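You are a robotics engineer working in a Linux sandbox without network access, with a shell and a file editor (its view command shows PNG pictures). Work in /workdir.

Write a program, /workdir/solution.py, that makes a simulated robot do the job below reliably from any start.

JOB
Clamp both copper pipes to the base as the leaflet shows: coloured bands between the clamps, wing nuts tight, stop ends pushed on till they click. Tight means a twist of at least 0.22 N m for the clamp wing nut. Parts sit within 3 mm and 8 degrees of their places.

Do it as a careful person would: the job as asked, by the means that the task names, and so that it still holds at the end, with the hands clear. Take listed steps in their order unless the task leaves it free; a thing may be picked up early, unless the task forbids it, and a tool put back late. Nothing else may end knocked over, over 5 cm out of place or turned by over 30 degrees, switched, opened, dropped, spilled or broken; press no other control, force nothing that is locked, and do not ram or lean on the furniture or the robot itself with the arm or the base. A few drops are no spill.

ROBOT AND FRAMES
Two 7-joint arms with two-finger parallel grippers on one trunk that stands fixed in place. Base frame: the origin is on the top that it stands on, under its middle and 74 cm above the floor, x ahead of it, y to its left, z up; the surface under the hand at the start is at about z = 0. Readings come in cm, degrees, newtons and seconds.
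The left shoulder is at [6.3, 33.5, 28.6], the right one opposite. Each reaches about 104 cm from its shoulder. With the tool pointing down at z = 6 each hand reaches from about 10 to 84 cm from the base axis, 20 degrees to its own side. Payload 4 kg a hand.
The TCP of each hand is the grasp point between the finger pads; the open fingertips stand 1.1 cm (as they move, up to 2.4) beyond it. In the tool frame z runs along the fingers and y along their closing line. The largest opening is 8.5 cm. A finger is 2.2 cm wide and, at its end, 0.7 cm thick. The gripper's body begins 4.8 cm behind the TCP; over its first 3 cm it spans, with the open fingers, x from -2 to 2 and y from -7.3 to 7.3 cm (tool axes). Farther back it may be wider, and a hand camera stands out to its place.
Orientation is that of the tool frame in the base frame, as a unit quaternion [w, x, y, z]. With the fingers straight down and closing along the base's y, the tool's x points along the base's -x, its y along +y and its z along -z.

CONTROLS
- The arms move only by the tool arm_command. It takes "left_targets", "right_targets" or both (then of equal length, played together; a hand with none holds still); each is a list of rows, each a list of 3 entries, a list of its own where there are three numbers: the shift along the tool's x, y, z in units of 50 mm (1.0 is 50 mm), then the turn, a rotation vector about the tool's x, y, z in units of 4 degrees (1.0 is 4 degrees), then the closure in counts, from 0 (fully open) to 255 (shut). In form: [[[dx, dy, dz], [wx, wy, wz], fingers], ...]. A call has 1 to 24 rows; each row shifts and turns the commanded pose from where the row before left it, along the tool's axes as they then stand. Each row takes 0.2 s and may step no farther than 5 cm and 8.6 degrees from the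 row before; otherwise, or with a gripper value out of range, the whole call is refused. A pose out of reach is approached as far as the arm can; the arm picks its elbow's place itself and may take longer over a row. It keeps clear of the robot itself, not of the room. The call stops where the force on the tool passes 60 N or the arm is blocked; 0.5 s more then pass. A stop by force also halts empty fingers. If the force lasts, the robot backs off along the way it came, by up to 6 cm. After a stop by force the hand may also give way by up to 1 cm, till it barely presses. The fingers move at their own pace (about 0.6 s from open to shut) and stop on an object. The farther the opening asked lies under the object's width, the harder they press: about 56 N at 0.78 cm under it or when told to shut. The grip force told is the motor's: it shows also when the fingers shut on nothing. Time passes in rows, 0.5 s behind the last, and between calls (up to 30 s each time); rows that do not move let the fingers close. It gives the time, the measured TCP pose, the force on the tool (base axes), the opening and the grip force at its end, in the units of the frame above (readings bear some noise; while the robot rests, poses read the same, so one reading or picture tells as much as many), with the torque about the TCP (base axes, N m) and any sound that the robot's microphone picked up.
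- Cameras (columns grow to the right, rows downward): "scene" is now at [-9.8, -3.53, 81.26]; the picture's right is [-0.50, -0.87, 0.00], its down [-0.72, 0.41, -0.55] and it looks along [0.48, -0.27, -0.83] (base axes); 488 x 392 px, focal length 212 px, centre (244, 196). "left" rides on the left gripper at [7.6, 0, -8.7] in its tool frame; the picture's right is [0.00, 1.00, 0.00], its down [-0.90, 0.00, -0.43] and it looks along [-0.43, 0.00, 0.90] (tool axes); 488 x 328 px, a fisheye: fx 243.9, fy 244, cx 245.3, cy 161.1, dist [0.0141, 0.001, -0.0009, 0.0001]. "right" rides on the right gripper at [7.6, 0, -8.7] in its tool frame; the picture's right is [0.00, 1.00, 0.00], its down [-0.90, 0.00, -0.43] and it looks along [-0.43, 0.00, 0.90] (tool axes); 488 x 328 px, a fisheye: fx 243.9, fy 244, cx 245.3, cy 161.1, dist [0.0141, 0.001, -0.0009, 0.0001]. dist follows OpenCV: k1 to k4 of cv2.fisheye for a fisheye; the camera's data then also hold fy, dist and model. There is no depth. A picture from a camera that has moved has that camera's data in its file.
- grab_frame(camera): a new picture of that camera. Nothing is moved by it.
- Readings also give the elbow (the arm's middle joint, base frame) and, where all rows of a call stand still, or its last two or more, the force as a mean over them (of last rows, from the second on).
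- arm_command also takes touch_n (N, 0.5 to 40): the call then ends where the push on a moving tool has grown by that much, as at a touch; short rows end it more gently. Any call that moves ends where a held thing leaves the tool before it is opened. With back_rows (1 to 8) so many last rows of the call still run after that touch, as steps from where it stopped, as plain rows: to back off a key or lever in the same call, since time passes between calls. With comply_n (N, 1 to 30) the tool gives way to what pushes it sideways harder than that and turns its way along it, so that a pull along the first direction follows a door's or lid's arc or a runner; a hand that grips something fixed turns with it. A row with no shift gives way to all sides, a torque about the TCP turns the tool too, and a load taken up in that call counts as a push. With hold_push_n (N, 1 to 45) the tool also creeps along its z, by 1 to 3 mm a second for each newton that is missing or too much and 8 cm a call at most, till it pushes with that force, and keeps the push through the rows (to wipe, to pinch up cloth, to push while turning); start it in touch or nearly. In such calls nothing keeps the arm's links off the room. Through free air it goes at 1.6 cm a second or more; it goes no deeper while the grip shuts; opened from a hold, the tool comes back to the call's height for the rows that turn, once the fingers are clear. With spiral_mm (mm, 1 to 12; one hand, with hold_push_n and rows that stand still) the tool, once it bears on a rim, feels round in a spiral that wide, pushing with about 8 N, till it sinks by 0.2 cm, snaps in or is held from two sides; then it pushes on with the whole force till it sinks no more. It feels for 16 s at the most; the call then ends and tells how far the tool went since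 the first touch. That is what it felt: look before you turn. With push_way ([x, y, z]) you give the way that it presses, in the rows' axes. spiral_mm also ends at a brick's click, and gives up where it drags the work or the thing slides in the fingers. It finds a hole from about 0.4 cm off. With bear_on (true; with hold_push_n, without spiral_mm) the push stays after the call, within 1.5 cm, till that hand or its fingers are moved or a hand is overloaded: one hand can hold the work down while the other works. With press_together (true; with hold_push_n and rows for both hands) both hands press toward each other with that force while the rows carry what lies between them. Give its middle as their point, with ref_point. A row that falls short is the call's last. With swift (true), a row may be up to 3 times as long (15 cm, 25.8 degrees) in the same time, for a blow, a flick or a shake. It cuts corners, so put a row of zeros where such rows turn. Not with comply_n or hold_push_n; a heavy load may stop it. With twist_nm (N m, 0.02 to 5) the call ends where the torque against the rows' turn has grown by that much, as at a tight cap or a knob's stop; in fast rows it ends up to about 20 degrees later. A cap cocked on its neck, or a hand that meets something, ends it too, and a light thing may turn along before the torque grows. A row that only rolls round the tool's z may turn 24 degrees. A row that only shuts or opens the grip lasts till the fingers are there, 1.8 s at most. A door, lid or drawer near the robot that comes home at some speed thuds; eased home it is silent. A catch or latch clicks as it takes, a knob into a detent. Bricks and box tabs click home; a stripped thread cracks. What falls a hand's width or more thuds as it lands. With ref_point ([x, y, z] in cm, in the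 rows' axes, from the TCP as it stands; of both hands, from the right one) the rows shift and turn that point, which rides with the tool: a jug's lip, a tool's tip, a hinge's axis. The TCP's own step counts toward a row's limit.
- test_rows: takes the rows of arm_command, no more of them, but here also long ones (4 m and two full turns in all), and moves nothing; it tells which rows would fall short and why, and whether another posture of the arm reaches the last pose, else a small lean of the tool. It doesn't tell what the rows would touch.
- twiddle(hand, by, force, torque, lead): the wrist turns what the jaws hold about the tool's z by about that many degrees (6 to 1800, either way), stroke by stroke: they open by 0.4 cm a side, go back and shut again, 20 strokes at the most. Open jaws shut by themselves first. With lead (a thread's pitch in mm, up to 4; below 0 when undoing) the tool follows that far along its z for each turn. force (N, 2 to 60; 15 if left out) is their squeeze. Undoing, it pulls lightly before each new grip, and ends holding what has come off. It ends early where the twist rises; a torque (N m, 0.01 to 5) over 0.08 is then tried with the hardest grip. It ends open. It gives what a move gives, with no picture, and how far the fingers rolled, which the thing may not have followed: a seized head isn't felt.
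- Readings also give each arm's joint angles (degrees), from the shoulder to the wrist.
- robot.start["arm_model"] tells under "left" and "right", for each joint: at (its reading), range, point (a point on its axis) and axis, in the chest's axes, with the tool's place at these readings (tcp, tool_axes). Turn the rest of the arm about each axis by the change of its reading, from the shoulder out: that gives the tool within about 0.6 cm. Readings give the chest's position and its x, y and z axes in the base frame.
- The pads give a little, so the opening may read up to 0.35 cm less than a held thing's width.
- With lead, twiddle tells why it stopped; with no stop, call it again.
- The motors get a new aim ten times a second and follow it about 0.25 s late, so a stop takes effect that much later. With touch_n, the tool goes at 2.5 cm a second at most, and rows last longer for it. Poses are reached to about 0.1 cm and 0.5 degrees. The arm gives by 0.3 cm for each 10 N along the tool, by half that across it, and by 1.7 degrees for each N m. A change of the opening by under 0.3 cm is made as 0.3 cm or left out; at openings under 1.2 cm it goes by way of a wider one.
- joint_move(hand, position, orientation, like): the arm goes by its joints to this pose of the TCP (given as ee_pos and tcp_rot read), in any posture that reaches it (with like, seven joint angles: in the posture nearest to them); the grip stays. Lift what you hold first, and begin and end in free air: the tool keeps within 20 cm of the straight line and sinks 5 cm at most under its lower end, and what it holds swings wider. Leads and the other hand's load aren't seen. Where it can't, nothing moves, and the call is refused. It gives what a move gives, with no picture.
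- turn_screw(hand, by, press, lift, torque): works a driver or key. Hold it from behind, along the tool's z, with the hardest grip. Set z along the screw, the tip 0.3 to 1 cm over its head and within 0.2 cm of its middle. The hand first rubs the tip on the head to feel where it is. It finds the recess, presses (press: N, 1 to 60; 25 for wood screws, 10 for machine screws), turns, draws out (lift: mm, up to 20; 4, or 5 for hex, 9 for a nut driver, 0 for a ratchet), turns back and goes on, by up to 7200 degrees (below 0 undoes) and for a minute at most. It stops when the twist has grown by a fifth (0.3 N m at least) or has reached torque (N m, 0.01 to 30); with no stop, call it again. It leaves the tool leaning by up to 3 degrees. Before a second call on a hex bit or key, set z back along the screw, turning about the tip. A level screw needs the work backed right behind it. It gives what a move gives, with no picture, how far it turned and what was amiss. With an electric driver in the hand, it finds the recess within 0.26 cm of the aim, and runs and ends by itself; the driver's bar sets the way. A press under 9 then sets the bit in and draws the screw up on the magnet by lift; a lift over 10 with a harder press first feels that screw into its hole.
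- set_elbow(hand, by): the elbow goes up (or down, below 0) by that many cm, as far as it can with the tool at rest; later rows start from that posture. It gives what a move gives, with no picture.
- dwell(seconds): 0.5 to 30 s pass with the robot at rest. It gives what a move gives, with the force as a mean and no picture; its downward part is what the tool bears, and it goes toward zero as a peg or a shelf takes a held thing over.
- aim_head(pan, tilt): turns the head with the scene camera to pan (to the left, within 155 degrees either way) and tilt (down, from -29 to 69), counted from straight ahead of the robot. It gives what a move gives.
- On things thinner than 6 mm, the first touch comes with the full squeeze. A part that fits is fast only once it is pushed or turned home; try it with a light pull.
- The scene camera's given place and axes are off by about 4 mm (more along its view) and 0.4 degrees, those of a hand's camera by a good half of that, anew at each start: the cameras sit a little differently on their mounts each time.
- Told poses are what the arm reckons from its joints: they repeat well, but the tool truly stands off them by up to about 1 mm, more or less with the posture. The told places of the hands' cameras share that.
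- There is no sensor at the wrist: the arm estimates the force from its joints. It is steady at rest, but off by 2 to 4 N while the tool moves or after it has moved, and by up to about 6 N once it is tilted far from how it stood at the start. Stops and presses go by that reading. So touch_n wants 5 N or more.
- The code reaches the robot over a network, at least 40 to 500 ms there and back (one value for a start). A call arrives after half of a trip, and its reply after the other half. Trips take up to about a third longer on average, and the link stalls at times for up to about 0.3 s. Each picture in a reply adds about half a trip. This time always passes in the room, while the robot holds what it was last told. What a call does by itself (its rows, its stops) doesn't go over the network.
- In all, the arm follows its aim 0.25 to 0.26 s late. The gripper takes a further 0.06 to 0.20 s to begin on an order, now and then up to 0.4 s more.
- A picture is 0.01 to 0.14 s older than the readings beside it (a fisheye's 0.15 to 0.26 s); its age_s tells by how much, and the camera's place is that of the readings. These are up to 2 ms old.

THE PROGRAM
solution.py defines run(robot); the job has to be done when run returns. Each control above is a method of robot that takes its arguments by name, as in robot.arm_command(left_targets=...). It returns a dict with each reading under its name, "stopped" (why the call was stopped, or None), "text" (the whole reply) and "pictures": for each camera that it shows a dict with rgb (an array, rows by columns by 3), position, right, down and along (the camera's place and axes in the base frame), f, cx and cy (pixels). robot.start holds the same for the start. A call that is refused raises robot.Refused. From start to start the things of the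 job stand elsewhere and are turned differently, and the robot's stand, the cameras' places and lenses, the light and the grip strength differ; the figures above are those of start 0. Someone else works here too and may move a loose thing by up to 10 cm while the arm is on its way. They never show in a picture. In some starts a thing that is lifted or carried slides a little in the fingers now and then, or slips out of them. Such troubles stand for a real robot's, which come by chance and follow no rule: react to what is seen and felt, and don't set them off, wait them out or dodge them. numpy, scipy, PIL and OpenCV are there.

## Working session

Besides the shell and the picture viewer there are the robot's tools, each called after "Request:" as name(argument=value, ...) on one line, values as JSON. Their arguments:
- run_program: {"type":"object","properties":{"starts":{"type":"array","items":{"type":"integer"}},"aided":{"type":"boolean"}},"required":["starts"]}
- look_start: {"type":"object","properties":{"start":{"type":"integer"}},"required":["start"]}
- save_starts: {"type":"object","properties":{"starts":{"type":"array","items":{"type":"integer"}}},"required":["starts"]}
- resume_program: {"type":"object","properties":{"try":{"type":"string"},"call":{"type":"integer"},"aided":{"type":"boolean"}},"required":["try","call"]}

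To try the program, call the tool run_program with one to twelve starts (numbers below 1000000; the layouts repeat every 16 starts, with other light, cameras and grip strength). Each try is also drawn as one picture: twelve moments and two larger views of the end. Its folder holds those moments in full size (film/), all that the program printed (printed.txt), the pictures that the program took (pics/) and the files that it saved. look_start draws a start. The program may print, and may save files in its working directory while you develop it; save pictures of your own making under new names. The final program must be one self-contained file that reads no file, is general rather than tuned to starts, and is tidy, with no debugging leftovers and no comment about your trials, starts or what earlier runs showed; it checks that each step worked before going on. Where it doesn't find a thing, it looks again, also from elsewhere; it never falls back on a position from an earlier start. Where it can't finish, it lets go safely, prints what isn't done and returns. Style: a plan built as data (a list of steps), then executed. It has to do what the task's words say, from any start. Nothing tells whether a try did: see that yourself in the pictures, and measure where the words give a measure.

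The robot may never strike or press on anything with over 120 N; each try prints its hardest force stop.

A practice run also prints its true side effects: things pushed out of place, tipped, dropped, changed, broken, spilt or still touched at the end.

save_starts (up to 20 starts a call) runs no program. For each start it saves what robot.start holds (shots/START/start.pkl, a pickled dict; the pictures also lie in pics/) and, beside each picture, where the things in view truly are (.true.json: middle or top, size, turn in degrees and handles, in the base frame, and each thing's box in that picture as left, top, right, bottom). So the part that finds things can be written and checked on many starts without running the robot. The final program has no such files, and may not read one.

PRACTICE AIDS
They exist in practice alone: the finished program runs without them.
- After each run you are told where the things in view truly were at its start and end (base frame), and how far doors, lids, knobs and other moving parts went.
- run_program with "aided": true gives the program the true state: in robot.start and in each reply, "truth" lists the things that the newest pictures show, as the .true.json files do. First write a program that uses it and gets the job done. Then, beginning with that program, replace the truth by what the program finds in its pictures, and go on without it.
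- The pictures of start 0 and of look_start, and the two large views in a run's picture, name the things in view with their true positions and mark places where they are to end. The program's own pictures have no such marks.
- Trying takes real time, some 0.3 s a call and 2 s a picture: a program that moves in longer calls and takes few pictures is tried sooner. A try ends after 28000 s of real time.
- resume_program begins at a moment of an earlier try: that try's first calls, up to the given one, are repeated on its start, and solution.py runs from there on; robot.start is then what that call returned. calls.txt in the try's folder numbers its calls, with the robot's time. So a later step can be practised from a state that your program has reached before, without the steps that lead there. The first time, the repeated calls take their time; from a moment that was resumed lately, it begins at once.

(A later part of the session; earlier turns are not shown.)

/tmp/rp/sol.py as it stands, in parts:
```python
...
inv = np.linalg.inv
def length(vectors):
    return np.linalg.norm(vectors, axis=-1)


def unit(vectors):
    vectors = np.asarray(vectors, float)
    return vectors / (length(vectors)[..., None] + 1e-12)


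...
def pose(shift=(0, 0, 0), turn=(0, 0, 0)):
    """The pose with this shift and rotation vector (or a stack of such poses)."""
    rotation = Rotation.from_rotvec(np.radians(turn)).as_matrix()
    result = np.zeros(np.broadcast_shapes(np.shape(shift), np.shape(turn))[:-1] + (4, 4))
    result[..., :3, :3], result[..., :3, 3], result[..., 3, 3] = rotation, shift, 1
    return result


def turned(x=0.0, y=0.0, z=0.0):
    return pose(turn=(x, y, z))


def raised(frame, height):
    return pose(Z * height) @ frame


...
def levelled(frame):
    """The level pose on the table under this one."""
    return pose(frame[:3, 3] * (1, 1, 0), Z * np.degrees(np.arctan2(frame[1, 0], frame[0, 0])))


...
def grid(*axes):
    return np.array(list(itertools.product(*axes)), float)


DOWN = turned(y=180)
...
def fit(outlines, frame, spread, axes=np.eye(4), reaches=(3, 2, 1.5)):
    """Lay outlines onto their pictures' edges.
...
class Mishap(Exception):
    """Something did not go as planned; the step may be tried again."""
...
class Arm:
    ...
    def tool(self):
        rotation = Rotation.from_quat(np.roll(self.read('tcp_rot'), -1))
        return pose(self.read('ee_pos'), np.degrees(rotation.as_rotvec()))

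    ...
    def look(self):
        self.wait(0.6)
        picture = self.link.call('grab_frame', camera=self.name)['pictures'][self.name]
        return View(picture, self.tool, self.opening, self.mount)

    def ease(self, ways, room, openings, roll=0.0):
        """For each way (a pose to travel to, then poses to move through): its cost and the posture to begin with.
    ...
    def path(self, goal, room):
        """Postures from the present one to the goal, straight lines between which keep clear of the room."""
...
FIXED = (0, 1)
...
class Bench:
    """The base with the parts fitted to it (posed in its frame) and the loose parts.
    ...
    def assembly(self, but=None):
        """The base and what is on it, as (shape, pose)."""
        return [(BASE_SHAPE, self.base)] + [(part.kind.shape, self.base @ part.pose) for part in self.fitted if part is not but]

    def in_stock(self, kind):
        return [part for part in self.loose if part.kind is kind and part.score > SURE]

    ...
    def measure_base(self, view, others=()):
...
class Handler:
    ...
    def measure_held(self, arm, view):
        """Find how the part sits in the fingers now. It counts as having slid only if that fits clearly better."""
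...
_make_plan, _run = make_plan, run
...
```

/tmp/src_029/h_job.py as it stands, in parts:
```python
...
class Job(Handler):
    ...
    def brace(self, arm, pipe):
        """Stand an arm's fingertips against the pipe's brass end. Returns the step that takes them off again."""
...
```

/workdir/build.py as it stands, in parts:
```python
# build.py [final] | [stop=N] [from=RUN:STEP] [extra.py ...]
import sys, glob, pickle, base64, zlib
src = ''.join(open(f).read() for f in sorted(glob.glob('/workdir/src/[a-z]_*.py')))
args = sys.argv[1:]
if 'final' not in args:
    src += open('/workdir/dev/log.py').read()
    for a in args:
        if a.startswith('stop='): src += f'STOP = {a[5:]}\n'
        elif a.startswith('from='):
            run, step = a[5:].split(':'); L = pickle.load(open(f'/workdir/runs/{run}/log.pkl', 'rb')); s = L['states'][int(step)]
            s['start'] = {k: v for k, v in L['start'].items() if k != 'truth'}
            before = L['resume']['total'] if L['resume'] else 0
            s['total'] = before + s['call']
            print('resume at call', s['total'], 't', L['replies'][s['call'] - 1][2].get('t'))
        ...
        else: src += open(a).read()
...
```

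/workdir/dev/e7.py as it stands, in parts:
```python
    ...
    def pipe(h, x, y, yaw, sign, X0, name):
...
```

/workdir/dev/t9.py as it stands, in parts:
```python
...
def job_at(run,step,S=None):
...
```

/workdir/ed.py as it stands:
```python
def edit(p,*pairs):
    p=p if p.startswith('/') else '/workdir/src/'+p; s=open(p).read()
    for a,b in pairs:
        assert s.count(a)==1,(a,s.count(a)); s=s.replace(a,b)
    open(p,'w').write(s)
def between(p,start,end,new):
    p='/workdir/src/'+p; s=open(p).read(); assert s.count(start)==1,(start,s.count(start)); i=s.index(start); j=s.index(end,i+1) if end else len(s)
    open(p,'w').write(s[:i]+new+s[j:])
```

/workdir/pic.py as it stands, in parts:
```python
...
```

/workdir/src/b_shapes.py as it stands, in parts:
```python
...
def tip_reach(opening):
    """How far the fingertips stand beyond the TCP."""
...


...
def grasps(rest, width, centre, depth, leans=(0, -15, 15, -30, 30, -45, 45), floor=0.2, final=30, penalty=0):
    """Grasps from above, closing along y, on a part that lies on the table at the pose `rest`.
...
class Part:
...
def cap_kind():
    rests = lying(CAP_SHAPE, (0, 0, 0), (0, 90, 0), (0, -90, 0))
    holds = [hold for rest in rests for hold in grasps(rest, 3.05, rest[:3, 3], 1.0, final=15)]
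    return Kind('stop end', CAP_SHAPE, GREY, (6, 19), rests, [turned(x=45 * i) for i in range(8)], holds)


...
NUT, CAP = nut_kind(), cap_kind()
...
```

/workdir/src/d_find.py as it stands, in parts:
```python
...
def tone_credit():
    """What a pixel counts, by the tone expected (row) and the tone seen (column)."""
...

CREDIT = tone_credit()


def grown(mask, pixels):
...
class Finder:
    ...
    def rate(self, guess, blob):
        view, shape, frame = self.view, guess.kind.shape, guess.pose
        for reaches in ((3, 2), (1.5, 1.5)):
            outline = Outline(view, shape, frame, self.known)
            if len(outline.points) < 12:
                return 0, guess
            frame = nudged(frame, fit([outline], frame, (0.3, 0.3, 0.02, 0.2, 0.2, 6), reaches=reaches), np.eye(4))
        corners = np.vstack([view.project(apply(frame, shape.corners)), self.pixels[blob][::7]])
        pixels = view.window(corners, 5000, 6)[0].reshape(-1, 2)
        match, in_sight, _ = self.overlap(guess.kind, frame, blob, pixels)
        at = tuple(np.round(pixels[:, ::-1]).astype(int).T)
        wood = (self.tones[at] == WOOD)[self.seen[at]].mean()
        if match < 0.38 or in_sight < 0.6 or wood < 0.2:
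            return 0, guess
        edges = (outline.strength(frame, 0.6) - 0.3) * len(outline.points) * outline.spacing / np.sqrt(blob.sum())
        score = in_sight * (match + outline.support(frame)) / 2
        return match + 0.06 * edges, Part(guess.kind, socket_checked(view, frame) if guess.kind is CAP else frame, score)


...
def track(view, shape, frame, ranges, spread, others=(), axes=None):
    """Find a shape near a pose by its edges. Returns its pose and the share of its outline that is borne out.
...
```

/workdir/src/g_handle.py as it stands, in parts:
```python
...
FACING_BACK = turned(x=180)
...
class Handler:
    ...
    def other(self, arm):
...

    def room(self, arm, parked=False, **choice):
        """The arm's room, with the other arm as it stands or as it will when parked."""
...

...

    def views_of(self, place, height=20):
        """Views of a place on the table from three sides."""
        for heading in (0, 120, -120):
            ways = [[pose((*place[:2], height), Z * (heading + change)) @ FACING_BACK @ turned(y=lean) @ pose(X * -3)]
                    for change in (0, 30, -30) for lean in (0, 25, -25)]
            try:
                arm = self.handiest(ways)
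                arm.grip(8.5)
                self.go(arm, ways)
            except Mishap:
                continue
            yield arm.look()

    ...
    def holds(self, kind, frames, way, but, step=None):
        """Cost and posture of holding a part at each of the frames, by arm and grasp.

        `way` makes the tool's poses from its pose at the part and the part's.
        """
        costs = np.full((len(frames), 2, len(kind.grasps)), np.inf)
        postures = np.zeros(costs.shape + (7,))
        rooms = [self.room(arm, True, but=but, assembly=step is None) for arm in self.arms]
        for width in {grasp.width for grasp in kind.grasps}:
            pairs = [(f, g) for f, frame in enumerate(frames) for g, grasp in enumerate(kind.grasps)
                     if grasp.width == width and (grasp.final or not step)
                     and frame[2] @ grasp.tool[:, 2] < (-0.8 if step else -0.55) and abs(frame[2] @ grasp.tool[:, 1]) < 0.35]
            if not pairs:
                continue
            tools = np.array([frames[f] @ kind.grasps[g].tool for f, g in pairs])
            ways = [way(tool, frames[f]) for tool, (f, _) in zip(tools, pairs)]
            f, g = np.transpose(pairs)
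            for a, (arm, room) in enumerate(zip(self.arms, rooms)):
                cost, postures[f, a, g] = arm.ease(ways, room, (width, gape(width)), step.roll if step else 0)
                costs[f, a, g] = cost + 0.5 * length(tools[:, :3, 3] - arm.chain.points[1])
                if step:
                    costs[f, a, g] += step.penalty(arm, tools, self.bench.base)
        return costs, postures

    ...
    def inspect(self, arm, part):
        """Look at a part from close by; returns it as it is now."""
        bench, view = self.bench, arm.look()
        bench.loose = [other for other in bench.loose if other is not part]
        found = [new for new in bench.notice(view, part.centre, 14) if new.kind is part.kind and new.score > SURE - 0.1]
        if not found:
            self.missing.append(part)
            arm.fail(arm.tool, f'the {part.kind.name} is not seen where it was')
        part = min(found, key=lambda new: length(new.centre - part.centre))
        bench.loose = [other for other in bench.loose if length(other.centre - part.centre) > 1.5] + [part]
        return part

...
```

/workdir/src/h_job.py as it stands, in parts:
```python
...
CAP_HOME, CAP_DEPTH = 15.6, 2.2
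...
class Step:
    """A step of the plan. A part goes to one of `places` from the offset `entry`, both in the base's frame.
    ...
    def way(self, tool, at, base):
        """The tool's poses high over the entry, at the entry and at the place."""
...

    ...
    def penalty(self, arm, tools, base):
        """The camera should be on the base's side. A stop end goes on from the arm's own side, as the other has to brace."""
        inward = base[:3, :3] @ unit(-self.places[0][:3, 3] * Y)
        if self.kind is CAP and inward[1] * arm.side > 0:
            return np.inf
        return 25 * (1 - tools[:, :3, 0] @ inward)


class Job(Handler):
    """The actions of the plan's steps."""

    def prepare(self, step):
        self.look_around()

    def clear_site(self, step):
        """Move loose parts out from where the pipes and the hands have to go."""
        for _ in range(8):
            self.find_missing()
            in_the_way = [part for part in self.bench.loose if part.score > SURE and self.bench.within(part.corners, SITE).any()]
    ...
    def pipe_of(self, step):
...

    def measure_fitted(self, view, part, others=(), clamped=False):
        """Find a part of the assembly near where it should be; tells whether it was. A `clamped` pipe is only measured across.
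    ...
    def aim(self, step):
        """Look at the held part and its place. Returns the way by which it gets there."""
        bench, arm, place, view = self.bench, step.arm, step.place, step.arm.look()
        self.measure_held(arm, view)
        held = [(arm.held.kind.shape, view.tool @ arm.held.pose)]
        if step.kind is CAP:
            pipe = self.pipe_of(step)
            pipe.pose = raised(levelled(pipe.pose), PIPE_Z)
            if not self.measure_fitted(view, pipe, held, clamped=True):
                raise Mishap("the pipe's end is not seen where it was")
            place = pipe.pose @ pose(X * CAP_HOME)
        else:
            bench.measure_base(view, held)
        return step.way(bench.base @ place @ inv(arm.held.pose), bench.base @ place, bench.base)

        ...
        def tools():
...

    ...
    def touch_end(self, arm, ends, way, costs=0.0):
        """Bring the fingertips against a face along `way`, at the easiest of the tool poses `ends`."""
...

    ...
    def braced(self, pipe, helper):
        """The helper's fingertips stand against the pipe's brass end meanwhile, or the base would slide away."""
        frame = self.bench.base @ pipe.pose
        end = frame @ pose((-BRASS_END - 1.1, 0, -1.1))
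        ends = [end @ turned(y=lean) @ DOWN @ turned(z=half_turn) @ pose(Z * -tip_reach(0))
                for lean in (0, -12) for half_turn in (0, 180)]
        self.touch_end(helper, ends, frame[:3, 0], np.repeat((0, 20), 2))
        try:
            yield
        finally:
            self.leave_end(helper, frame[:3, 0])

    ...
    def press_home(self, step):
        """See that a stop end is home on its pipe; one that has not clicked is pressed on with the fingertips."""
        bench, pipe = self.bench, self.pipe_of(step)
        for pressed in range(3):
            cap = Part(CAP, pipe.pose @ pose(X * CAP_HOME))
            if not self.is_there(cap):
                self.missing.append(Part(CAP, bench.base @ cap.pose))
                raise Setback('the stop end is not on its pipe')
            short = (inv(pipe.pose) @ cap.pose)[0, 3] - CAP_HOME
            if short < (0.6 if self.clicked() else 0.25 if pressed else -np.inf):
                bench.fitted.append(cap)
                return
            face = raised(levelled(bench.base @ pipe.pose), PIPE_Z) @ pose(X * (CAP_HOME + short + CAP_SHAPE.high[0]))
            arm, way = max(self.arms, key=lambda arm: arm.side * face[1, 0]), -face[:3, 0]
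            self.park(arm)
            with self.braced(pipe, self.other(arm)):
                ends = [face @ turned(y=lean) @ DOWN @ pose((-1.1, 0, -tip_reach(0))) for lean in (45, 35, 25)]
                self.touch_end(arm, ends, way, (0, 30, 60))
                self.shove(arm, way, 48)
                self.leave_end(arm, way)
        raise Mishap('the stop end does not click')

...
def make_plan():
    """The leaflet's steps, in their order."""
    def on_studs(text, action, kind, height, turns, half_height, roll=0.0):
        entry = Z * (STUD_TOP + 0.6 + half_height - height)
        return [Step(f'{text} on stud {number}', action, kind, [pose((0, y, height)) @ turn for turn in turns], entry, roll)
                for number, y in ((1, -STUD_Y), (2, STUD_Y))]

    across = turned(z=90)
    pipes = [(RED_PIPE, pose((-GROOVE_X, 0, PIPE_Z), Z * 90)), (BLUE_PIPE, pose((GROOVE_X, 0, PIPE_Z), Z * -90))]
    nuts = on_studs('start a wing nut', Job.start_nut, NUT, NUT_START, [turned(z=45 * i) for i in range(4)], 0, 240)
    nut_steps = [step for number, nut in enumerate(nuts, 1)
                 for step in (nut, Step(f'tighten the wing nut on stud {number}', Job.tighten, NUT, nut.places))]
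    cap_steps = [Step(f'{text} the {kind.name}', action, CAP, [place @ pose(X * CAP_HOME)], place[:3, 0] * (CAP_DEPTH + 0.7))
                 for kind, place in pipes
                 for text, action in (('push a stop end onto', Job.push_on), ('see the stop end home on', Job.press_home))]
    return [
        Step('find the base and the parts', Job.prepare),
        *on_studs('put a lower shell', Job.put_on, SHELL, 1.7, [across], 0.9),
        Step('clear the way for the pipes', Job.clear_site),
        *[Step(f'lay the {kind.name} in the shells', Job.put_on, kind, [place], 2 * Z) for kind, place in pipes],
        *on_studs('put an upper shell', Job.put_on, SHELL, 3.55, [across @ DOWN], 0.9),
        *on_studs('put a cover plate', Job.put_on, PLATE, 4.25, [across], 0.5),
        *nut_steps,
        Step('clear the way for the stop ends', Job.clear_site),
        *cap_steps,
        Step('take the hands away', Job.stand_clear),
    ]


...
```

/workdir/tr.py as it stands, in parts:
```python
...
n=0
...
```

```bash
cd /workdir; cat > /tmp/e1.py <<'E'
from ed import *
edit('b_shapes.py',("grasps(rest, 3.05, rest[:3, 3], 1.0, final=15)","grasps(rest, 3.05, rest[:3, 3], 1.0, final=45)"))
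edit('g_handle.py',("frame[2] @ grasp.tool[:, 2] < (-0.8 if step else -0.55)","frame[2] @ grasp.tool[:, 2] < -0.55"),
('''        """Look at a part from close by; returns it as it is now."""''',
 '''        """Look at a part from close by; returns it as it is now. If its tones don't show it well, its edges may."""'''),
('''        if not found:
            self.missing.append(part)
''','''        if not any(new.score > 0.7 and length(new.centre - part.centre) < 1.5 for new in found):
            ranges = [(0.9, 0.15)] * 2 + [FIXED] * 3 + [(9, 3)]
            frame, support = track(view, part.kind.shape, part.pose, ranges, ON_TABLE, bench.assembly(), np.eye(4))
            found = [Part(part.kind, frame, 0.7)] if support > 0.85 else found
        if not found:
            self.missing.append(part)
'''))
edit('d_find.py',("fit([outline], frame, (0.3, 0.3, 0.02, 0.2, 0.2, 6), reaches=reaches)","fit([outline], frame, ON_TABLE, reaches=reaches)"),
("CREDIT = tone_credit()\n","CREDIT = tone_credit()\nON_TABLE = (0.3, 0.3, 0.02, 0.2, 0.2, 6)\n"))
edit('h_job.py',('''        """The camera should be on the base's side. A stop end goes on from the arm's own side, as the other has to brace."""
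        inward = base[:3, :3] @ unit(-self.places[0][:3, 3] * Y)
        if self.kind is CAP and inward[1] * arm.side > 0:
            return np.inf
        return 25 * (1 - tools[:, :3, 0] @ inward)
''','''        """The camera should be on the base's side.

        A stop end goes on from the arm's own side, as the other has to brace, and with the hand upright or else leaning out.
        """
        inward = base[:3, :3] @ unit(-self.places[0][:3, 3] * Y)
        camera, lean = tools[:, :3, 0] @ inward, tools[:, :3, 2] @ inward
        if self.kind is not CAP:
            return 25 * (1 - camera)
        return np.where((inward[1] * arm.side > 0) | (lean < -0.3), np.inf, 25 * (1 - camera) + 400 * (lean > 0.3))
'''),
('''                for lean in (0, -12) for half_turn in (0, 180)]
        self.touch_end(helper, ends, frame[:3, 0], np.repeat((0, 20), 2))''','''                for lean in (0, -12, -25) for half_turn in (0, 180)]
        self.touch_end(helper, ends, frame[:3, 0], np.repeat((0, 20, 70), 2))'''))
E
python3 /tmp/e1.py 2>&1 || (cp /tmp/e1.py e1.py; python3 e1.py; rm e1.py)
cat > dev/t22.py <<'E'
import sys; sys.path.insert(0,'/workdir/dev')
from t9 import *
S,job=job_at('035_start115',15); np.set_printoptions(precision=2,suppress=True,linewidth=200)
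plan=S._make_plan(); b=job.bench; b.loose=[]; b.fixtures=S.Bench().fixtures; b.bare[:]=True
for x,y in [(28,17),(28,-17),(27,17),(28,19),(26,15),(28,7),(33,22),(33,-18),(30,22),(36,25),(33,0)]:
    b.base=S.pose((x,y,0)); out=[]
    for i in (1,2,4,5,6,7,8,9,10,12,15,17):
        st=plan[i]; c=job.holds(st.kind,[b.base@p for p in st.places],lambda t,at:st.way(t,at,b.base),None,st)[0]
        out.append(f'{i}:{c.min():.0f}')
    for i in (4,5):
        f=b.base@plan[i].places[0]; face=f@S.pose(S.X*17.5); arm=max(job.arms,key=lambda a:a.side*face[1,0]); h=job.other(arm)
        end=f@S.pose((-S.BRASS_END-1.1,0,-1.1)); ends=[end@S.turned(y=l)@S.DOWN@S.turned(z=t)@S.pose(S.Z*-S.tip_reach(0)) for l in (0,-12,-25) for t in (0,180)]
        c=h.ease([[S.raised(S.pose(-.9*f[:3,0])@t,8),t] for t in ends],job.room(h,True,assembly=False),[.6])[0]; out.append(f'brace{c.reshape(3,2).min(1).round()}')
        ends=[face@S.turned(y=l)@S.DOWN@S.pose((-1.1,0,-S.tip_reach(0))) for l in (45,35,25)]
        c=arm.ease([[S.raised(S.pose(.9*f[:3,0])@t,8),t] for t in ends],job.room(arm,True,assembly=False),[.6])[0]; out.append(f'press{c.round()}')
    print(x,y,*out)
S,job=job_at('035_start115',15,S)
for part in job.bench.in_stock(S.CAP):
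    m,c=job.plan(part,plan[15]); print(c,m.arm.name,m.rest is None,(m.start@m.grasp.tool)[:3,2],(m.end@m.grasp.tool)[:3,2],(m.end@m.grasp.tool)[:3,0])
E
python3 dev/t22.py
```

```text
28 17 1:42 2:42 4:68 5:63 6:42 7:41 8:41 9:41 10:62 12:79 15:480 17:41 brace[15. 38. 55.] press[37. 63. 84.] brace[inf inf 76.] press[127. 104.  79.]
28 -17 1:39 2:45 4:74 5:62 6:38 7:45 8:38 9:45 10:70 12:89 15:42 17:120 brace[inf inf inf] press[inf inf 81.] brace[18. 34. 52.] press[49. 59. 78.]
27 17 1:42 2:46 4:67 5:64 6:41 7:44 8:41 9:43 10:67 12:79 15:485 17:40 brace[14. 38. 60.] press[42. 68. 91.] brace[inf inf 88.] press[ inf 112.  81.]
28 19 1:43 2:53 4:68 5:69 6:42 7:51 8:42 9:49 10:70 12:80 15:469 17:41 brace[14. 37. 52.] press[33. 51. 75.] brace[inf inf 69.] press[124.  98.  70.]
26 15 1:41 2:42 4:66 5:63 6:40 7:41 8:40 9:41 10:62 12:78 15:501 17:39 brace[14. 46. 78.] press[58. 84. inf] brace[inf inf inf] press[inf inf 91.]
28 7 1:39 2:40 4:65 5:64 6:39 7:40 8:39 9:39 10:58 12:83 15:96 17:39 brace[24. 81. inf] press[93. inf inf] brace[62. inf inf] press[inf inf inf]
33 22 1:45 2:43 4:71 5:63 6:45 7:42 8:45 9:42 10:56 12:89 15:81 17:44 brace[15. 25. 33.] press[32. 31. 32.] brace[45. 45. 27.] press[77. 54. 49.]
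33 -18 1:42 2:46 4:63 5:65 6:41 7:38 8:41 9:38 10:71 12:82 15:43 17:79 brace[76. 77. 66.] press[112.  90.  63.] brace[18. 23. 40.] press[48. 47. 44.]
30 22 1:44 2:58 4:70 5:72 6:44 7:56 8:44 9:55 10:71 12:82 15:99 17:42 brace[15. 29. 34.] press[32. 31. 49.] brace[66. 66. 45.] press[99. 72. 49.]
36 25 1:48 2:44 4:70 5:63 6:47 7:43 8:47 9:43 10:51 12:97 15:53 17:46 brace[15. 20. 30.] press[31. 30. 26.] brace[27. 21. 21.] press[59. 48. 46.]
33 0 1:41 2:40 4:65 5:67 6:40 7:40 8:40 9:39 10:56 12:83 15:40 17:42 brace[33. 69. 83.] press[95. inf inf] brace[17. 50. 60.] press[84. 85. 79.]
835.0061057204814 right False [-0.1   0.24 -0.97] [-0.18 -0.18 -0.97] [ 0.68  0.68 -0.26]
578.707338556447 left True [-0.05  0.7  -0.71] [-0.02 -0.71 -0.71] [ 0.02  0.71 -0.71]
```

```bash
cd /workdir; python3 tr.py 035_start116 640 672 | cut -c1-170; python3 tr.py 035_start106 858 880 | cut -c1-170; python3 pic.py 3 1 035_start116:659 :663 :668 035_start106:871 :876 035_start104:675
```

```text
646 * arm_command None snap
647 shove True -.8:11/0 -1.3:10/-0 -1.4:13/-0 -1.5:19/-1 -1.7:22/-3 -1.8:26/-4 -2.2:24/-6 -2.4:29/-7 -2.4:3/-7
651 STEP 16 see the stop end home on the red pipe cpu 103
659 base [.08 -.09 0][0 0 .2] s0.99 at [33.31 -17.92 -.08]
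659 fitted False [0 0 0][0 0 0] s0.67
663 base [-.11 .12 -.03][0 0 -.1] s0.96 at [33.2 -17.8 -.11]
663 fitted False [0 0 0][0 0 0] s0
672 base [-.06 -.1 0][0 0 .4] s1 at [33.14 -17.9 -.11]
672 fitted True [.13 .16 0][.2 .2 -.3] s0.78
672 STEP 17 push a stop end onto the blue pipe cpu 109
672 choose end [23.9 -32.2 1.5] up[0 0 1] .92
859 * arm_command None snap
860 shove True -24.2:-10/1 -24.2:-15/3 -24:-19/6 -23.9:-22/6 -23.6:-25/8 -23.2:-23/10 -22.9:-24/10 -22.9:-3/10
864 STEP 18 see the stop end home on the blue pipe cpu 129
871 base [-.04 .69 .35][0 0 -.4] s0.93 at [33.04 -7.63 .27]
871 fitted False [0 0 0][0 0 0] s0.65
875 base [-.27 -.01 -.31][0 0 0] s0.92 at [32.76 -7.64 -.04]
875 fitted True [.3 -.1 0][-.3 -.1 -.6] s0.75
875 STEP 19 take the hands away cpu 133
878 END cpu 133
```

View /tmp/m.png

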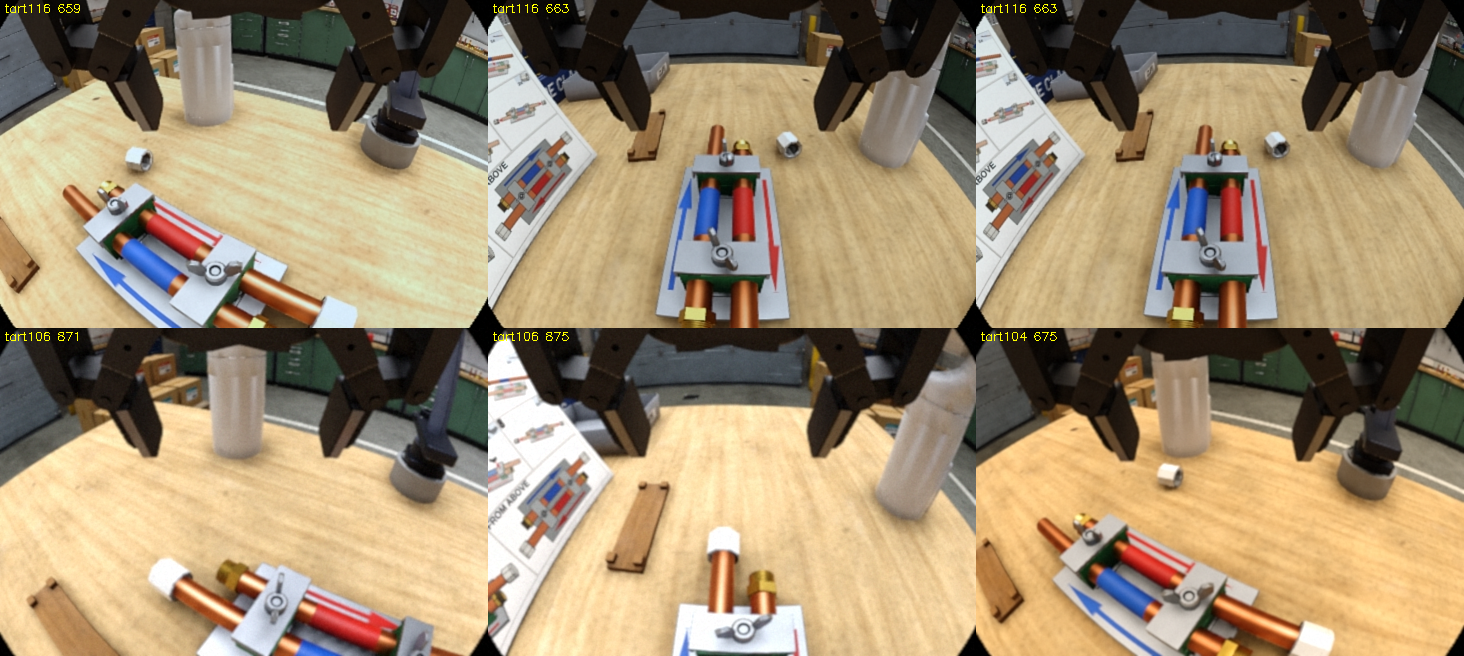

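```bash
cd /workdir; cat > e1.py <<'E'
from ed import *
edit('g_handle.py',('''            ways = [[pose((*place[:2], height), Z * (heading + change)) @ FACING_BACK @ turned(y=lean) @ pose(X * -3)]
''','''            ways = [[pose((*place[:2], 0), Z * (heading + change)) @ FACING_BACK @ turned(y=lean) @ pose((-3, 0, -distance))]
'''),("def views_of(self, place, height=20):","def views_of(self, place, distance=20):"))
edit('h_job.py',('''        ends = [end @ turned(y=lean) @ DOWN @ turned(z=half_turn) @ pose(Z * -tip_reach(0))
                for lean in (0, -12, -25) for half_turn in (0, 180)]
        self.touch_end(helper, ends, frame[:3, 0], np.repeat((0, 20, 70), 2))''',
'''        stances = grid((0, 12, -12), (0, -12, -25), (0, 180))
        ends = [end @ turned(x=tilt) @ turned(y=lean) @ DOWN @ turned(z=half_turn) @ pose(Z * -tip_reach(0))
                for tilt, lean, half_turn in stances]
        self.touch_end(helper, ends, frame[:3, 0], np.abs(stances) @ (3, 2.5, 0))'''),
('''                ends = [face @ turned(y=lean) @ DOWN @ pose((-1.1, 0, -tip_reach(0))) for lean in (45, 35, 25)]
                self.touch_end(arm, ends, way, (0, 30, 60))
''','''                stances = grid((0, 15, -15, 30, -30), (45, 35, 25))
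                ends = [face @ turned(x=tilt) @ turned(y=lean) @ DOWN @ pose((-1.1, 0, -tip_reach(0))) for tilt, lean in stances]
                self.touch_end(arm, ends, way, np.abs(stances) @ (1.5, -3))
'''))
E
python3 e1.py; cat > dev/t22.py <<'E'
import sys; sys.path.insert(0,'/workdir/dev')
from t9 import *
S,job=job_at('035_start115',15); np.set_printoptions(precision=2,suppress=True,linewidth=200)
plan=S._make_plan(); b=job.bench; b.loose=[]; b.fixtures=S.Bench().fixtures; b.bare[:]=True
for x,y in [(28,17),(28,-17),(27,17),(28,19),(26,15),(28,7),(27,7),(28,-7),(33,22),(33,-18),(33,-8),(30,22),(36,25),(33,0)]:
    b.base=S.pose((x,y,0)); out=[]
    for i in (15,17):
        st=plan[i]; c=job.holds(st.kind,[b.base@p for p in st.places],lambda t,at:st.way(t,at,b.base),None,st)[0]
        out.append(f'{i}:{c.min():.0f}')
    for i in (4,5):
        f=b.base@plan[i].places[0]; face=f@S.pose(S.X*17.5); arm=max(job.arms,key=lambda a:a.side*face[1,0]); h=job.other(arm)
        st=S.grid((0,12,-12),(0,-12,-25),(0,180))
        end=f@S.pose((-S.BRASS_END-1.1,0,-1.1)); ends=[end@S.turned(x=k)@S.turned(y=l)@S.DOWN@S.turned(z=t)@S.pose(S.Z*-S.tip_reach(0)) for k,l,t in st]
        c=h.ease([[S.raised(S.pose(-.9*f[:3,0])@t,8),t] for t in ends],job.room(h,True,assembly=False),[.6])[0]; k=(c+abs(st)@(3,2.5,0)).argmin(); out.append(f'brace{st[k]} {c[k]:.0f} n{np.isfinite(c).sum()}')
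        st=S.grid((0,15,-15,30,-30),(45,35,25))
        ends=[face@S.turned(x=k)@S.turned(y=l)@S.DOWN@S.pose((-1.1,0,-S.tip_reach(0))) for k,l in st]
        c=arm.ease([[S.raised(S.pose(.9*f[:3,0])@t,8),t] for t in ends],job.room(arm,True,assembly=False),[.6])[0]; k=(c+abs(st)@(1.5,-3)).argmin(); out.append(f'press{st[k]} {c[k]:.0f} n{np.isfinite(c).sum()}')
    print(x,y,*out)
E
python3 dev/t22.py
```

```text
28 17 15:480 17:41 brace[  0.   0. 180.] 15 n18 press[ 0. 45.] 37 n12 brace[-12.   0. 180.] 33 n8 press[-30.  45.] 46 n9
28 -17 15:42 17:120 brace[12.  0.  0.] 62 n6 press[30. 45.] 44 n7 brace[  0.   0. 180.] 18 n18 press[ 0. 45.] 49 n12
27 17 15:485 17:40 brace[  0.   0. 180.] 14 n18 press[ 0. 45.] 42 n11 brace[-12.   0. 180.] 40 n8 press[-30.  45.] 46 n8
28 19 15:469 17:41 brace[  0.   0. 180.] 14 n18 press[ 0. 45.] 33 n12 brace[-12.   0. 180.] 33 n8 press[-30.  45.] 46 n10
26 15 15:501 17:39 brace[  0.   0. 180.] 14 n16 press[15. 45.] 27 n10 brace[-12.   0. 180.] 46 n6 press[-30.  45.] 50 n7
28 7 15:96 17:39 brace[  0.   0. 180.] 24 n12 press[30. 45.] 24 n7 brace[-12.   0. 180.] 18 n8 press[-30.  45.] 44 n6
27 7 15:121 17:39 brace[  0.   0. 180.] 27 n12 press[30. 45.] 24 n6 brace[-12.   0. 180.] 25 n8 press[-30.  45.] 44 n6
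28 -7 15:41 17:77 brace[12.  0.  0.] 44 n6 press[30. 45.] 44 n6 brace[  0.   0. 180.] 17 n16 press[-15.  45.] 45 n8
33 22 15:81 17:44 brace[  0.   0. 180.] 15 n18 press[ 0. 45.] 32 n14 brace[  0.   0. 180.] 45 n14 press[-15.  45.] 50 n13
33 -18 15:43 17:79 brace[12.  0.  0.] 27 n12 press[15. 45.] 49 n10 brace[  0.   0. 180.] 18 n18 press[ 0. 45.] 48 n14
33 -8 15:42 17:52 brace[12.  0.  0.] 15 n10 press[30. 45.] 27 n9 brace[  0.   0. 180.] 17 n18 press[ 0. 45.] 50 n10
30 22 15:99 17:42 brace[  0.   0. 180.] 15 n18 press[ 0. 45.] 32 n14 brace[-12.   0. 180.] 18 n14 press[-15.  45.] 52 n11
36 25 15:53 17:46 brace[  0.   0. 180.] 15 n18 press[ 0. 45.] 31 n15 brace[  0.   0. 180.] 27 n18 press[ 0. 45.] 59 n15
33 0 15:40 17:42 brace[0. 0. 0.] 33 n14 press[15. 45.] 38 n7 brace[  0.   0. 180.] 17 n16 press[-15.  45.] 46 n9
```

```bash
cd /workdir; cat > e1.py <<'E'
from ed import *
edit('b_shapes.py',("grasps(rest, 3.05, rest[:3, 3], 1.0, final=45)","grasps(rest, 3.05, rest[:3, 3], 1.0, final=15)"))
between('h_job.py','''        """The camera should be on the base's side.\n''','''\n\nclass Job''','''        """The camera should be on the base's side, and the fingers level.

        A stop end goes on from the arm's own side, as the other arm has to brace.
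        """
        inward = base[:3, :3] @ unit(-self.places[0][:3, 3] * Y)
        if self.kind is CAP and inward[1] * arm.side > 0:
            return np.inf
        return 25 * (1 - tools[:, :3, 0] @ inward) + 200 * np.abs(tools[:, 2, 1])
''')
edit('h_job.py',("            place = pipe.pose @ pose(X * CAP_HOME)\n","            place = pipe.pose @ pose(X * CAP_HOME) @ inv(step.places[0]) @ place\n"),
('''    cap_steps = [Step(f'{text} the {kind.name}', action, CAP, [place @ pose(X * CAP_HOME)], place[:3, 0] * (CAP_DEPTH + 0.7))
''','''    on_pipe = pose(X * CAP_HOME, np.outer((0, 18, -18), X))
    cap_steps = [Step(f'{text} the {kind.name}', action, CAP, place @ on_pipe, place[:3, 0] * (CAP_DEPTH + 0.7))
'''))
E
python3 e1.py; sed -n 38,56p src/h_job.py; python3 dev/t22.py | cut -c1-30; python3 - <<'E'
import sys; sys.path.insert(0,'/workdir/dev')
from t9 import *
S,job=job_at('035_start115',15); plan=S._make_plan()
for part in job.bench.in_stock(S.CAP):
    m,c=job.plan(part,plan[15]); print(c,m.arm.name,m.rest is None,(m.start@m.grasp.tool)[:3,2],(m.end@m.grasp.tool)[:3,2],(m.end@m.grasp.tool)[:3,0])
E
python3 build.py from=035_start115:15
```

```text
        """Whether a part, as measured, is at the step's place. A stud holds it there; a pipe may be off by `slide`."""
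        allowed = (0.4, slide if self.kind in PIPES else 0.45, 0.01)
        angle = min(apart(part.pose @ symmetry, self.places[0])[1] for symmetry in self.kind.symmetries)
        return (np.abs(part.centre - self.places[0][:3, 3]) < allowed).all() and angle < 6

    def penalty(self, arm, tools, base):
        """The camera should be on the base's side, and the fingers level.

        A stop end goes on from the arm's own side, as the other arm has to brace.
        """
        inward = base[:3, :3] @ unit(-self.places[0][:3, 3] * Y)
        if self.kind is CAP and inward[1] * arm.side > 0:
            return np.inf
        return 25 * (1 - tools[:, :3, 0] @ inward) + 200 * np.abs(tools[:, 2, 1])


class Job(Handler):
    """The actions of the plan's steps."""

28 17 15:117 17:41 brace[  0. 
28 -17 15:42 17:106 brace[12. 
27 17 15:123 17:40 brace[  0. 
28 19 15:114 17:41 brace[  0. 
26 15 15:131 17:39 brace[  0. 
28 7 15:96 17:39 brace[  0.   
27 7 15:103 17:39 brace[  0.  
28 -7 15:41 17:77 brace[12.  0
33 22 15:81 17:44 brace[  0.  
33 -18 15:43 17:79 brace[12.  
33 -8 15:42 17:52 brace[12.  0
30 22 15:97 17:42 brace[  0.  
36 25 15:53 17:46 brace[  0.  
33 0 15:40 17:42 brace[0. 0. 0
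413.07116173537327 right False [-0.10122212  0.23673532 -0.96628695] [-2.58819045e-01  3.16961915e-17 -9.65925826e-01] [ 9.65925826e-01 -1.18291797e-16 -2.58819045e-01]
187.79110072683 left True [ 7.75118123e-04 -2.47669895e-03 -9.99996633e-01] [-0.3089102   0.00812339 -0.95105652] [-2.62878362e-02 -9.99654415e-01 -1.16470832e-16]
resume at call 605 t None
2054 lines
```

Request:
resume_program(try="035_start115", call=605)

```text
start 115: the program ran to its end; ended at 1644 s after 160 calls; force stops 0; side effects: none; picture: runs/036_start115/film.png
truly, at the start (base frame, cm): clamp shell middle [10.9, 14.7, 0.9], turned 4.0 degrees; clamp shell middle [22.1, 37.1, 0.9], turned -109.0 degrees; clamp cover plate middle [29.3, 56.5, 0.5], turned 93.0 degrees; clamp shell middle [24.9, -2.5, 0.9], turned -37.0 degrees; clamp shell middle [23.3, -15.6, 0.9], turned -51.0 degrees; clamp cover plate middle [4.6, -14.4, 0.5], turned 159.0 degrees; red banded pipe middle [40.4, 34.4, 1.9], turned -101.0 degrees; blue banded pipe middle [42.4, 0.3, 1.9], turned -81.0 degrees; clamp wing nut middle [33.3, 44.9, 0.6], turned 77.0 degrees; clamp wing nut middle [31.9, -0.3, 0.6], turned -114.0 degrees; pipe stop end middle [13.1, 25.9, 1.5], turned 112.0 degrees; pipe stop end middle [17.5, 0.6, 1.5], turned 94.0 degrees; blue pipe holder middle [42.5, 0.0, 0.8], turned -81.0 degrees; clamp base middle [28.0, 17.0, 2.8], turned -90.0 degrees; red pipe holder middle [40.5, 34.7, 0.8], turned -101.0 degrees; pipe run leaflet middle [61.3, 19.3, 13.3], turned -97.0 degrees
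truly, at the end (base frame, cm): clamp shell middle [28.2, 22.2, 1.7], turned 88.0 degrees; clamp shell middle [28.2, 22.2, 3.5], turned 88.0 degrees; clamp cover plate middle [28.2, 22.2, 4.2], turned -92.0 degrees; clamp shell middle [27.8, 10.3, 1.7], turned -92.0 degrees; clamp shell middle [27.8, 10.4, 3.5], turned 88.0 degrees; clamp cover plate middle [27.8, 10.4, 4.2], turned -92.0 degrees; red banded pipe middle [26.3, 18.5, 2.6], turned 178.0 degrees; blue banded pipe middle [29.7, 14.0, 2.6], turned -1.0 degrees; clamp wing nut middle [28.2, 22.3, 5.8], turned 12.0 degrees; clamp wing nut middle [27.9, 10.3, 5.8], turned -169.0 degrees; pipe stop end middle [29.3, 0.5, 2.6], turned 101.0 degrees; pipe stop end middle [26.7, 32.0, 2.6], turned -180.0 degrees; red pipe holder middle [40.4, 34.7, 0.8], turned -101.0 degrees; black parts bin middle [59.0, 65.0, 3.0], turned -90.0 degrees
Done.
```

```bash
cd /workdir; python3 tr.py 036_start115 | cut -c1-200
```

```text
0 STEP 15 push a stop end onto the red pipe cpu 1
0 choose end [17.5 .6 1.5] up[0 0 1] .88
10 inspect left end [17.4 .7 1.6] up[0 0 1] .93 moved [.1 .4]
17 take left lean 0 open 3.04 q[92 21 28 121 -15 42 -149] final
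27 touch_end [25.82 3.72 3.9][129 125 0] F[2 2 1] q[60 38 -2 111 3 31 24]
30 held [-.11 .17 -.08][.4 0 -.5] s0.93 at [26.47 35.48 11.82]
30 fitted True [-.35 0 0][0 0 -.3] s0.92
39 held [-.04 .02 -.03][-.5 0 .6] s0.82 at [26.42 35.48 2.63]
39 fitted True [-.09 0 0][0 0 -.1] s0.88
46 * arm_command stopped in row 1 (left hand): it sank and bears again or is held from
46 feel_in [.05 1.55 .2][.5 .2 -.1] F[3 2 1] q[-3 33 -3 133 4 32 88] cpu 4
55 shove False 33.9:13/0 33.3:8/-1 33.2:16/-1 32.9:19/-5 32.6:22/-9 32.3:26/-12 32.1:31/-16 31.8:33/-20 32:5/-17
59 STEP 16 see the stop end home on the red pipe cpu 8
66 base [-.27 -.07 -.19][0 0 -1] s0.98 at [27.71 16.76 -.18]
66 fitted True [.09 .78 0][.3 19.8 .9] s0.88
74 touch_end [24.74 3.5 3.68][130 124 -1] F[2 0 0] q[62 38 -2 113 2 30 22]
79 touch_end [26.51 36.79 3.59][98 -103 40] F[5 0 -1] q[-79 58 -42 127 8 39 128]
88 * arm_command None snap
89 shove True 36.8:8/0 36.5:9/-2 36.5:16/-3 36.3:21/-6 36.1:24/-8 35.8:26/-11 35.6:28/-14 35.4:32/-16 34.9:30/-16 35.2:6/-16
102 base [.02 -.59 .02][0 0 -.2] s0.97 at [27.73 16.17 -.16]
102 fitted True [.13 .22 0][.4 19.9 -.3] s0.88
102 STEP 17 push a stop end onto the blue pipe cpu 14
102 choose end [13 26.2 1.6] up[0 0 1] .90
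110 inspect right end [13.1 25.9 1.5] up[0 0 1] .93 moved [.3 1.5]
115 take right lean 15 open 3.04 q[83 39 6 87 -17 43 -135] final
122 touch_end [30.67 29.1 3.75][118 -124 -13] F[1 1 2] q[6 32 -2 132 0 28 85]
125 held [.04 .07 .03][-.1 0 .2] s0.87 at [28.77 -2.35 11.48]
125 fitted True [.46 0 0][0 0 .5] s1
134 held [-.04 .03 -.03][.3 0 -.5] s0.78 at [29.16 -2.55 2.48]
134 fitted True [.16 0 0][0 0 -.5] s0.87
137 * arm_command stopped in row 1 (right hand): it sank and bears again or is held fro
137 feel_in [-.06 -1.45 .17][-.8 .3 -.2] F[2 -1 1] q[59 43 0 101 9 50 21] cpu 4
145 * arm_command None snap
146 shove True -.7:-6/1 -.7:-11/1 -.2:-9/2 -.1:-12/2 -0:-17/3 .2:-21/5 .4:-24/9 .9:-21/11 .8:4/9
150 STEP 18 see the stop end home on the blue pipe cpu 20
157 base [.28 .12 .31][0 0 .5] s0.97 at [28.01 16.28 .15]
157 fitted True [-.34 -.04 0][0 -9.7 -1] s0.81
157 STEP 19 take the hands away cpu 23
160 END cpu 23
```

View /workdir/runs/036_start115/film.png

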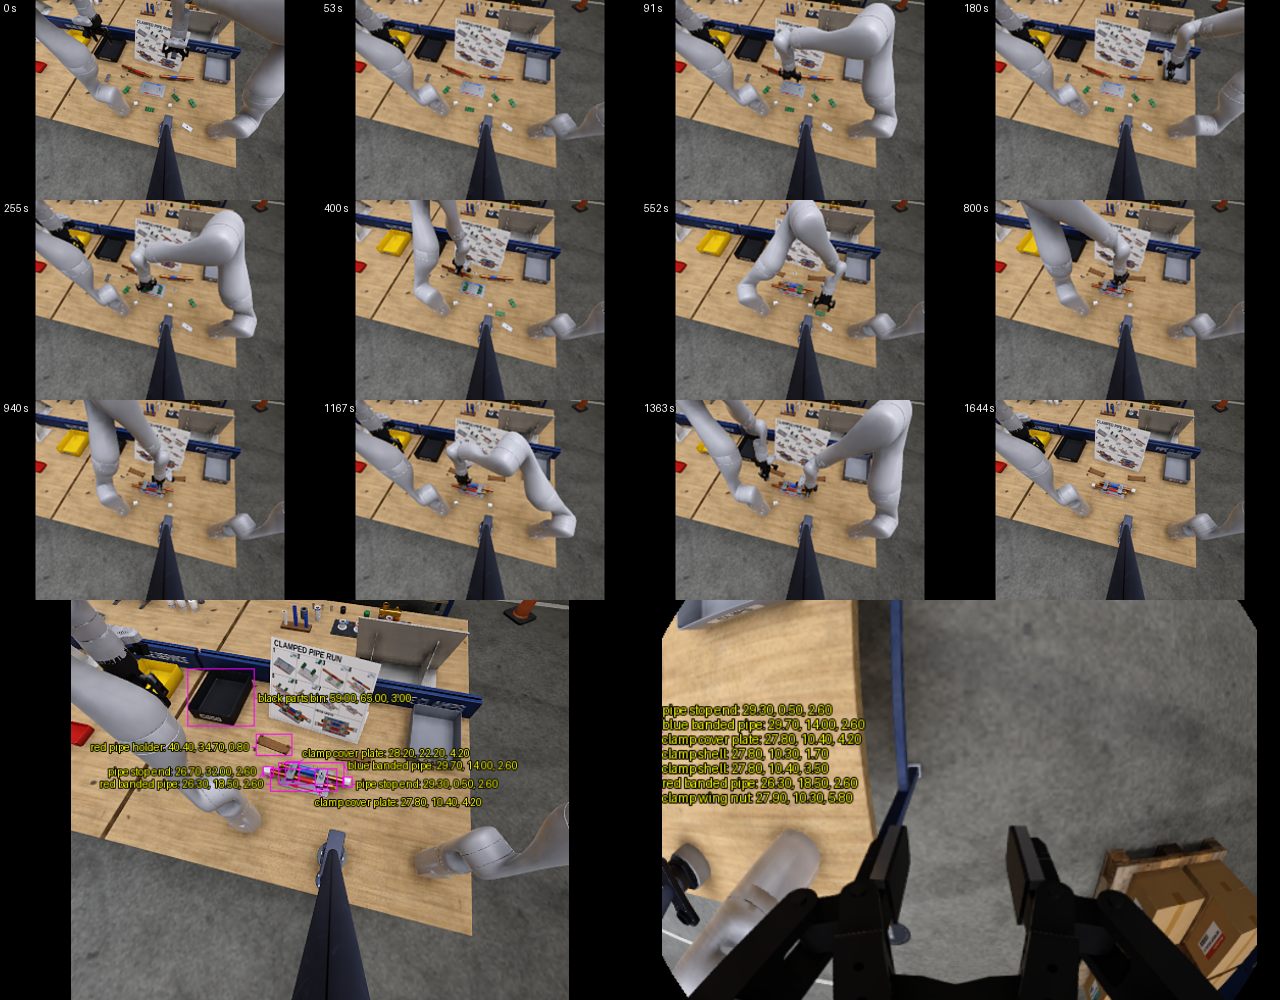

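```bash
cd /workdir; cat > e1.py <<'E'
from ed import *
between('h_job.py','''    def aim(self, step):''','''    def bring_over''','''    def aim(self, step):
        """Look at the held part and its place. Returns the way by which it gets there.

        At a pipe's end the base is out of sight, so the clamped pipe tells where it is.
        """
        bench, arm, view = self.bench, step.arm, step.arm.look()
        self.measure_held(arm, view)
        held = [(arm.held.kind.shape, view.tool @ arm.held.pose)]
        if step.kind is CAP:
            pipe, clamped = self.pipe_of(step), step.places[0] @ pose(X * -CAP_HOME)
            bench.base, pipe.pose = levelled(bench.base), clamped
            if not self.measure_fitted(view, pipe, held, clamped=True):
                raise Mishap("the pipe's end is not seen where it was")
            bench.base, pipe.pose = bench.base @ pipe.pose @ inv(clamped), clamped
        else:
            bench.measure_base(view, held)
        at = bench.base @ step.place
        return step.way(at @ inv(arm.held.pose), at, bench.base)

''')
E
python3 e1.py; grep -n "def aim" -A24 src/h_job.py; python3 build.py
```

```text
133:    def aim(self, step):
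134-        """Look at the held part and its place. Returns the way by which it gets there.
135-
136-        At a pipe's end the base is out of sight, so the clamped pipe tells where it is.
137-        """
138-        bench, arm, view = self.bench, step.arm, step.arm.look()
139-        self.measure_held(arm, view)
140-        held = [(arm.held.kind.shape, view.tool @ arm.held.pose)]
141-        if step.kind is CAP:
142-            pipe, clamped = self.pipe_of(step), step.places[0] @ pose(X * -CAP_HOME)
143-            bench.base, pipe.pose = levelled(bench.base), clamped
144-            if not self.measure_fitted(view, pipe, held, clamped=True):
145-                raise Mishap("the pipe's end is not seen where it was")
146-            bench.base, pipe.pose = bench.base @ pipe.pose @ inv(clamped), clamped
147-        else:
148-            bench.measure_base(view, held)
149-        at = bench.base @ step.place
150-        return step.way(at @ inv(arm.held.pose), at, bench.base)
151-
152-    def bring_over(self, step):
153-        at = self.bench.base @ step.place
154-        self.go(step.arm, [step.way(at @ inv(step.arm.held.pose), at, self.bench.base)], roll=step.roll)
155-
156-    def line_up(self, step):
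157-        """Bring the held part to the entry of its place. Returns the tool's poses there and at the place."""
2057 lines
```

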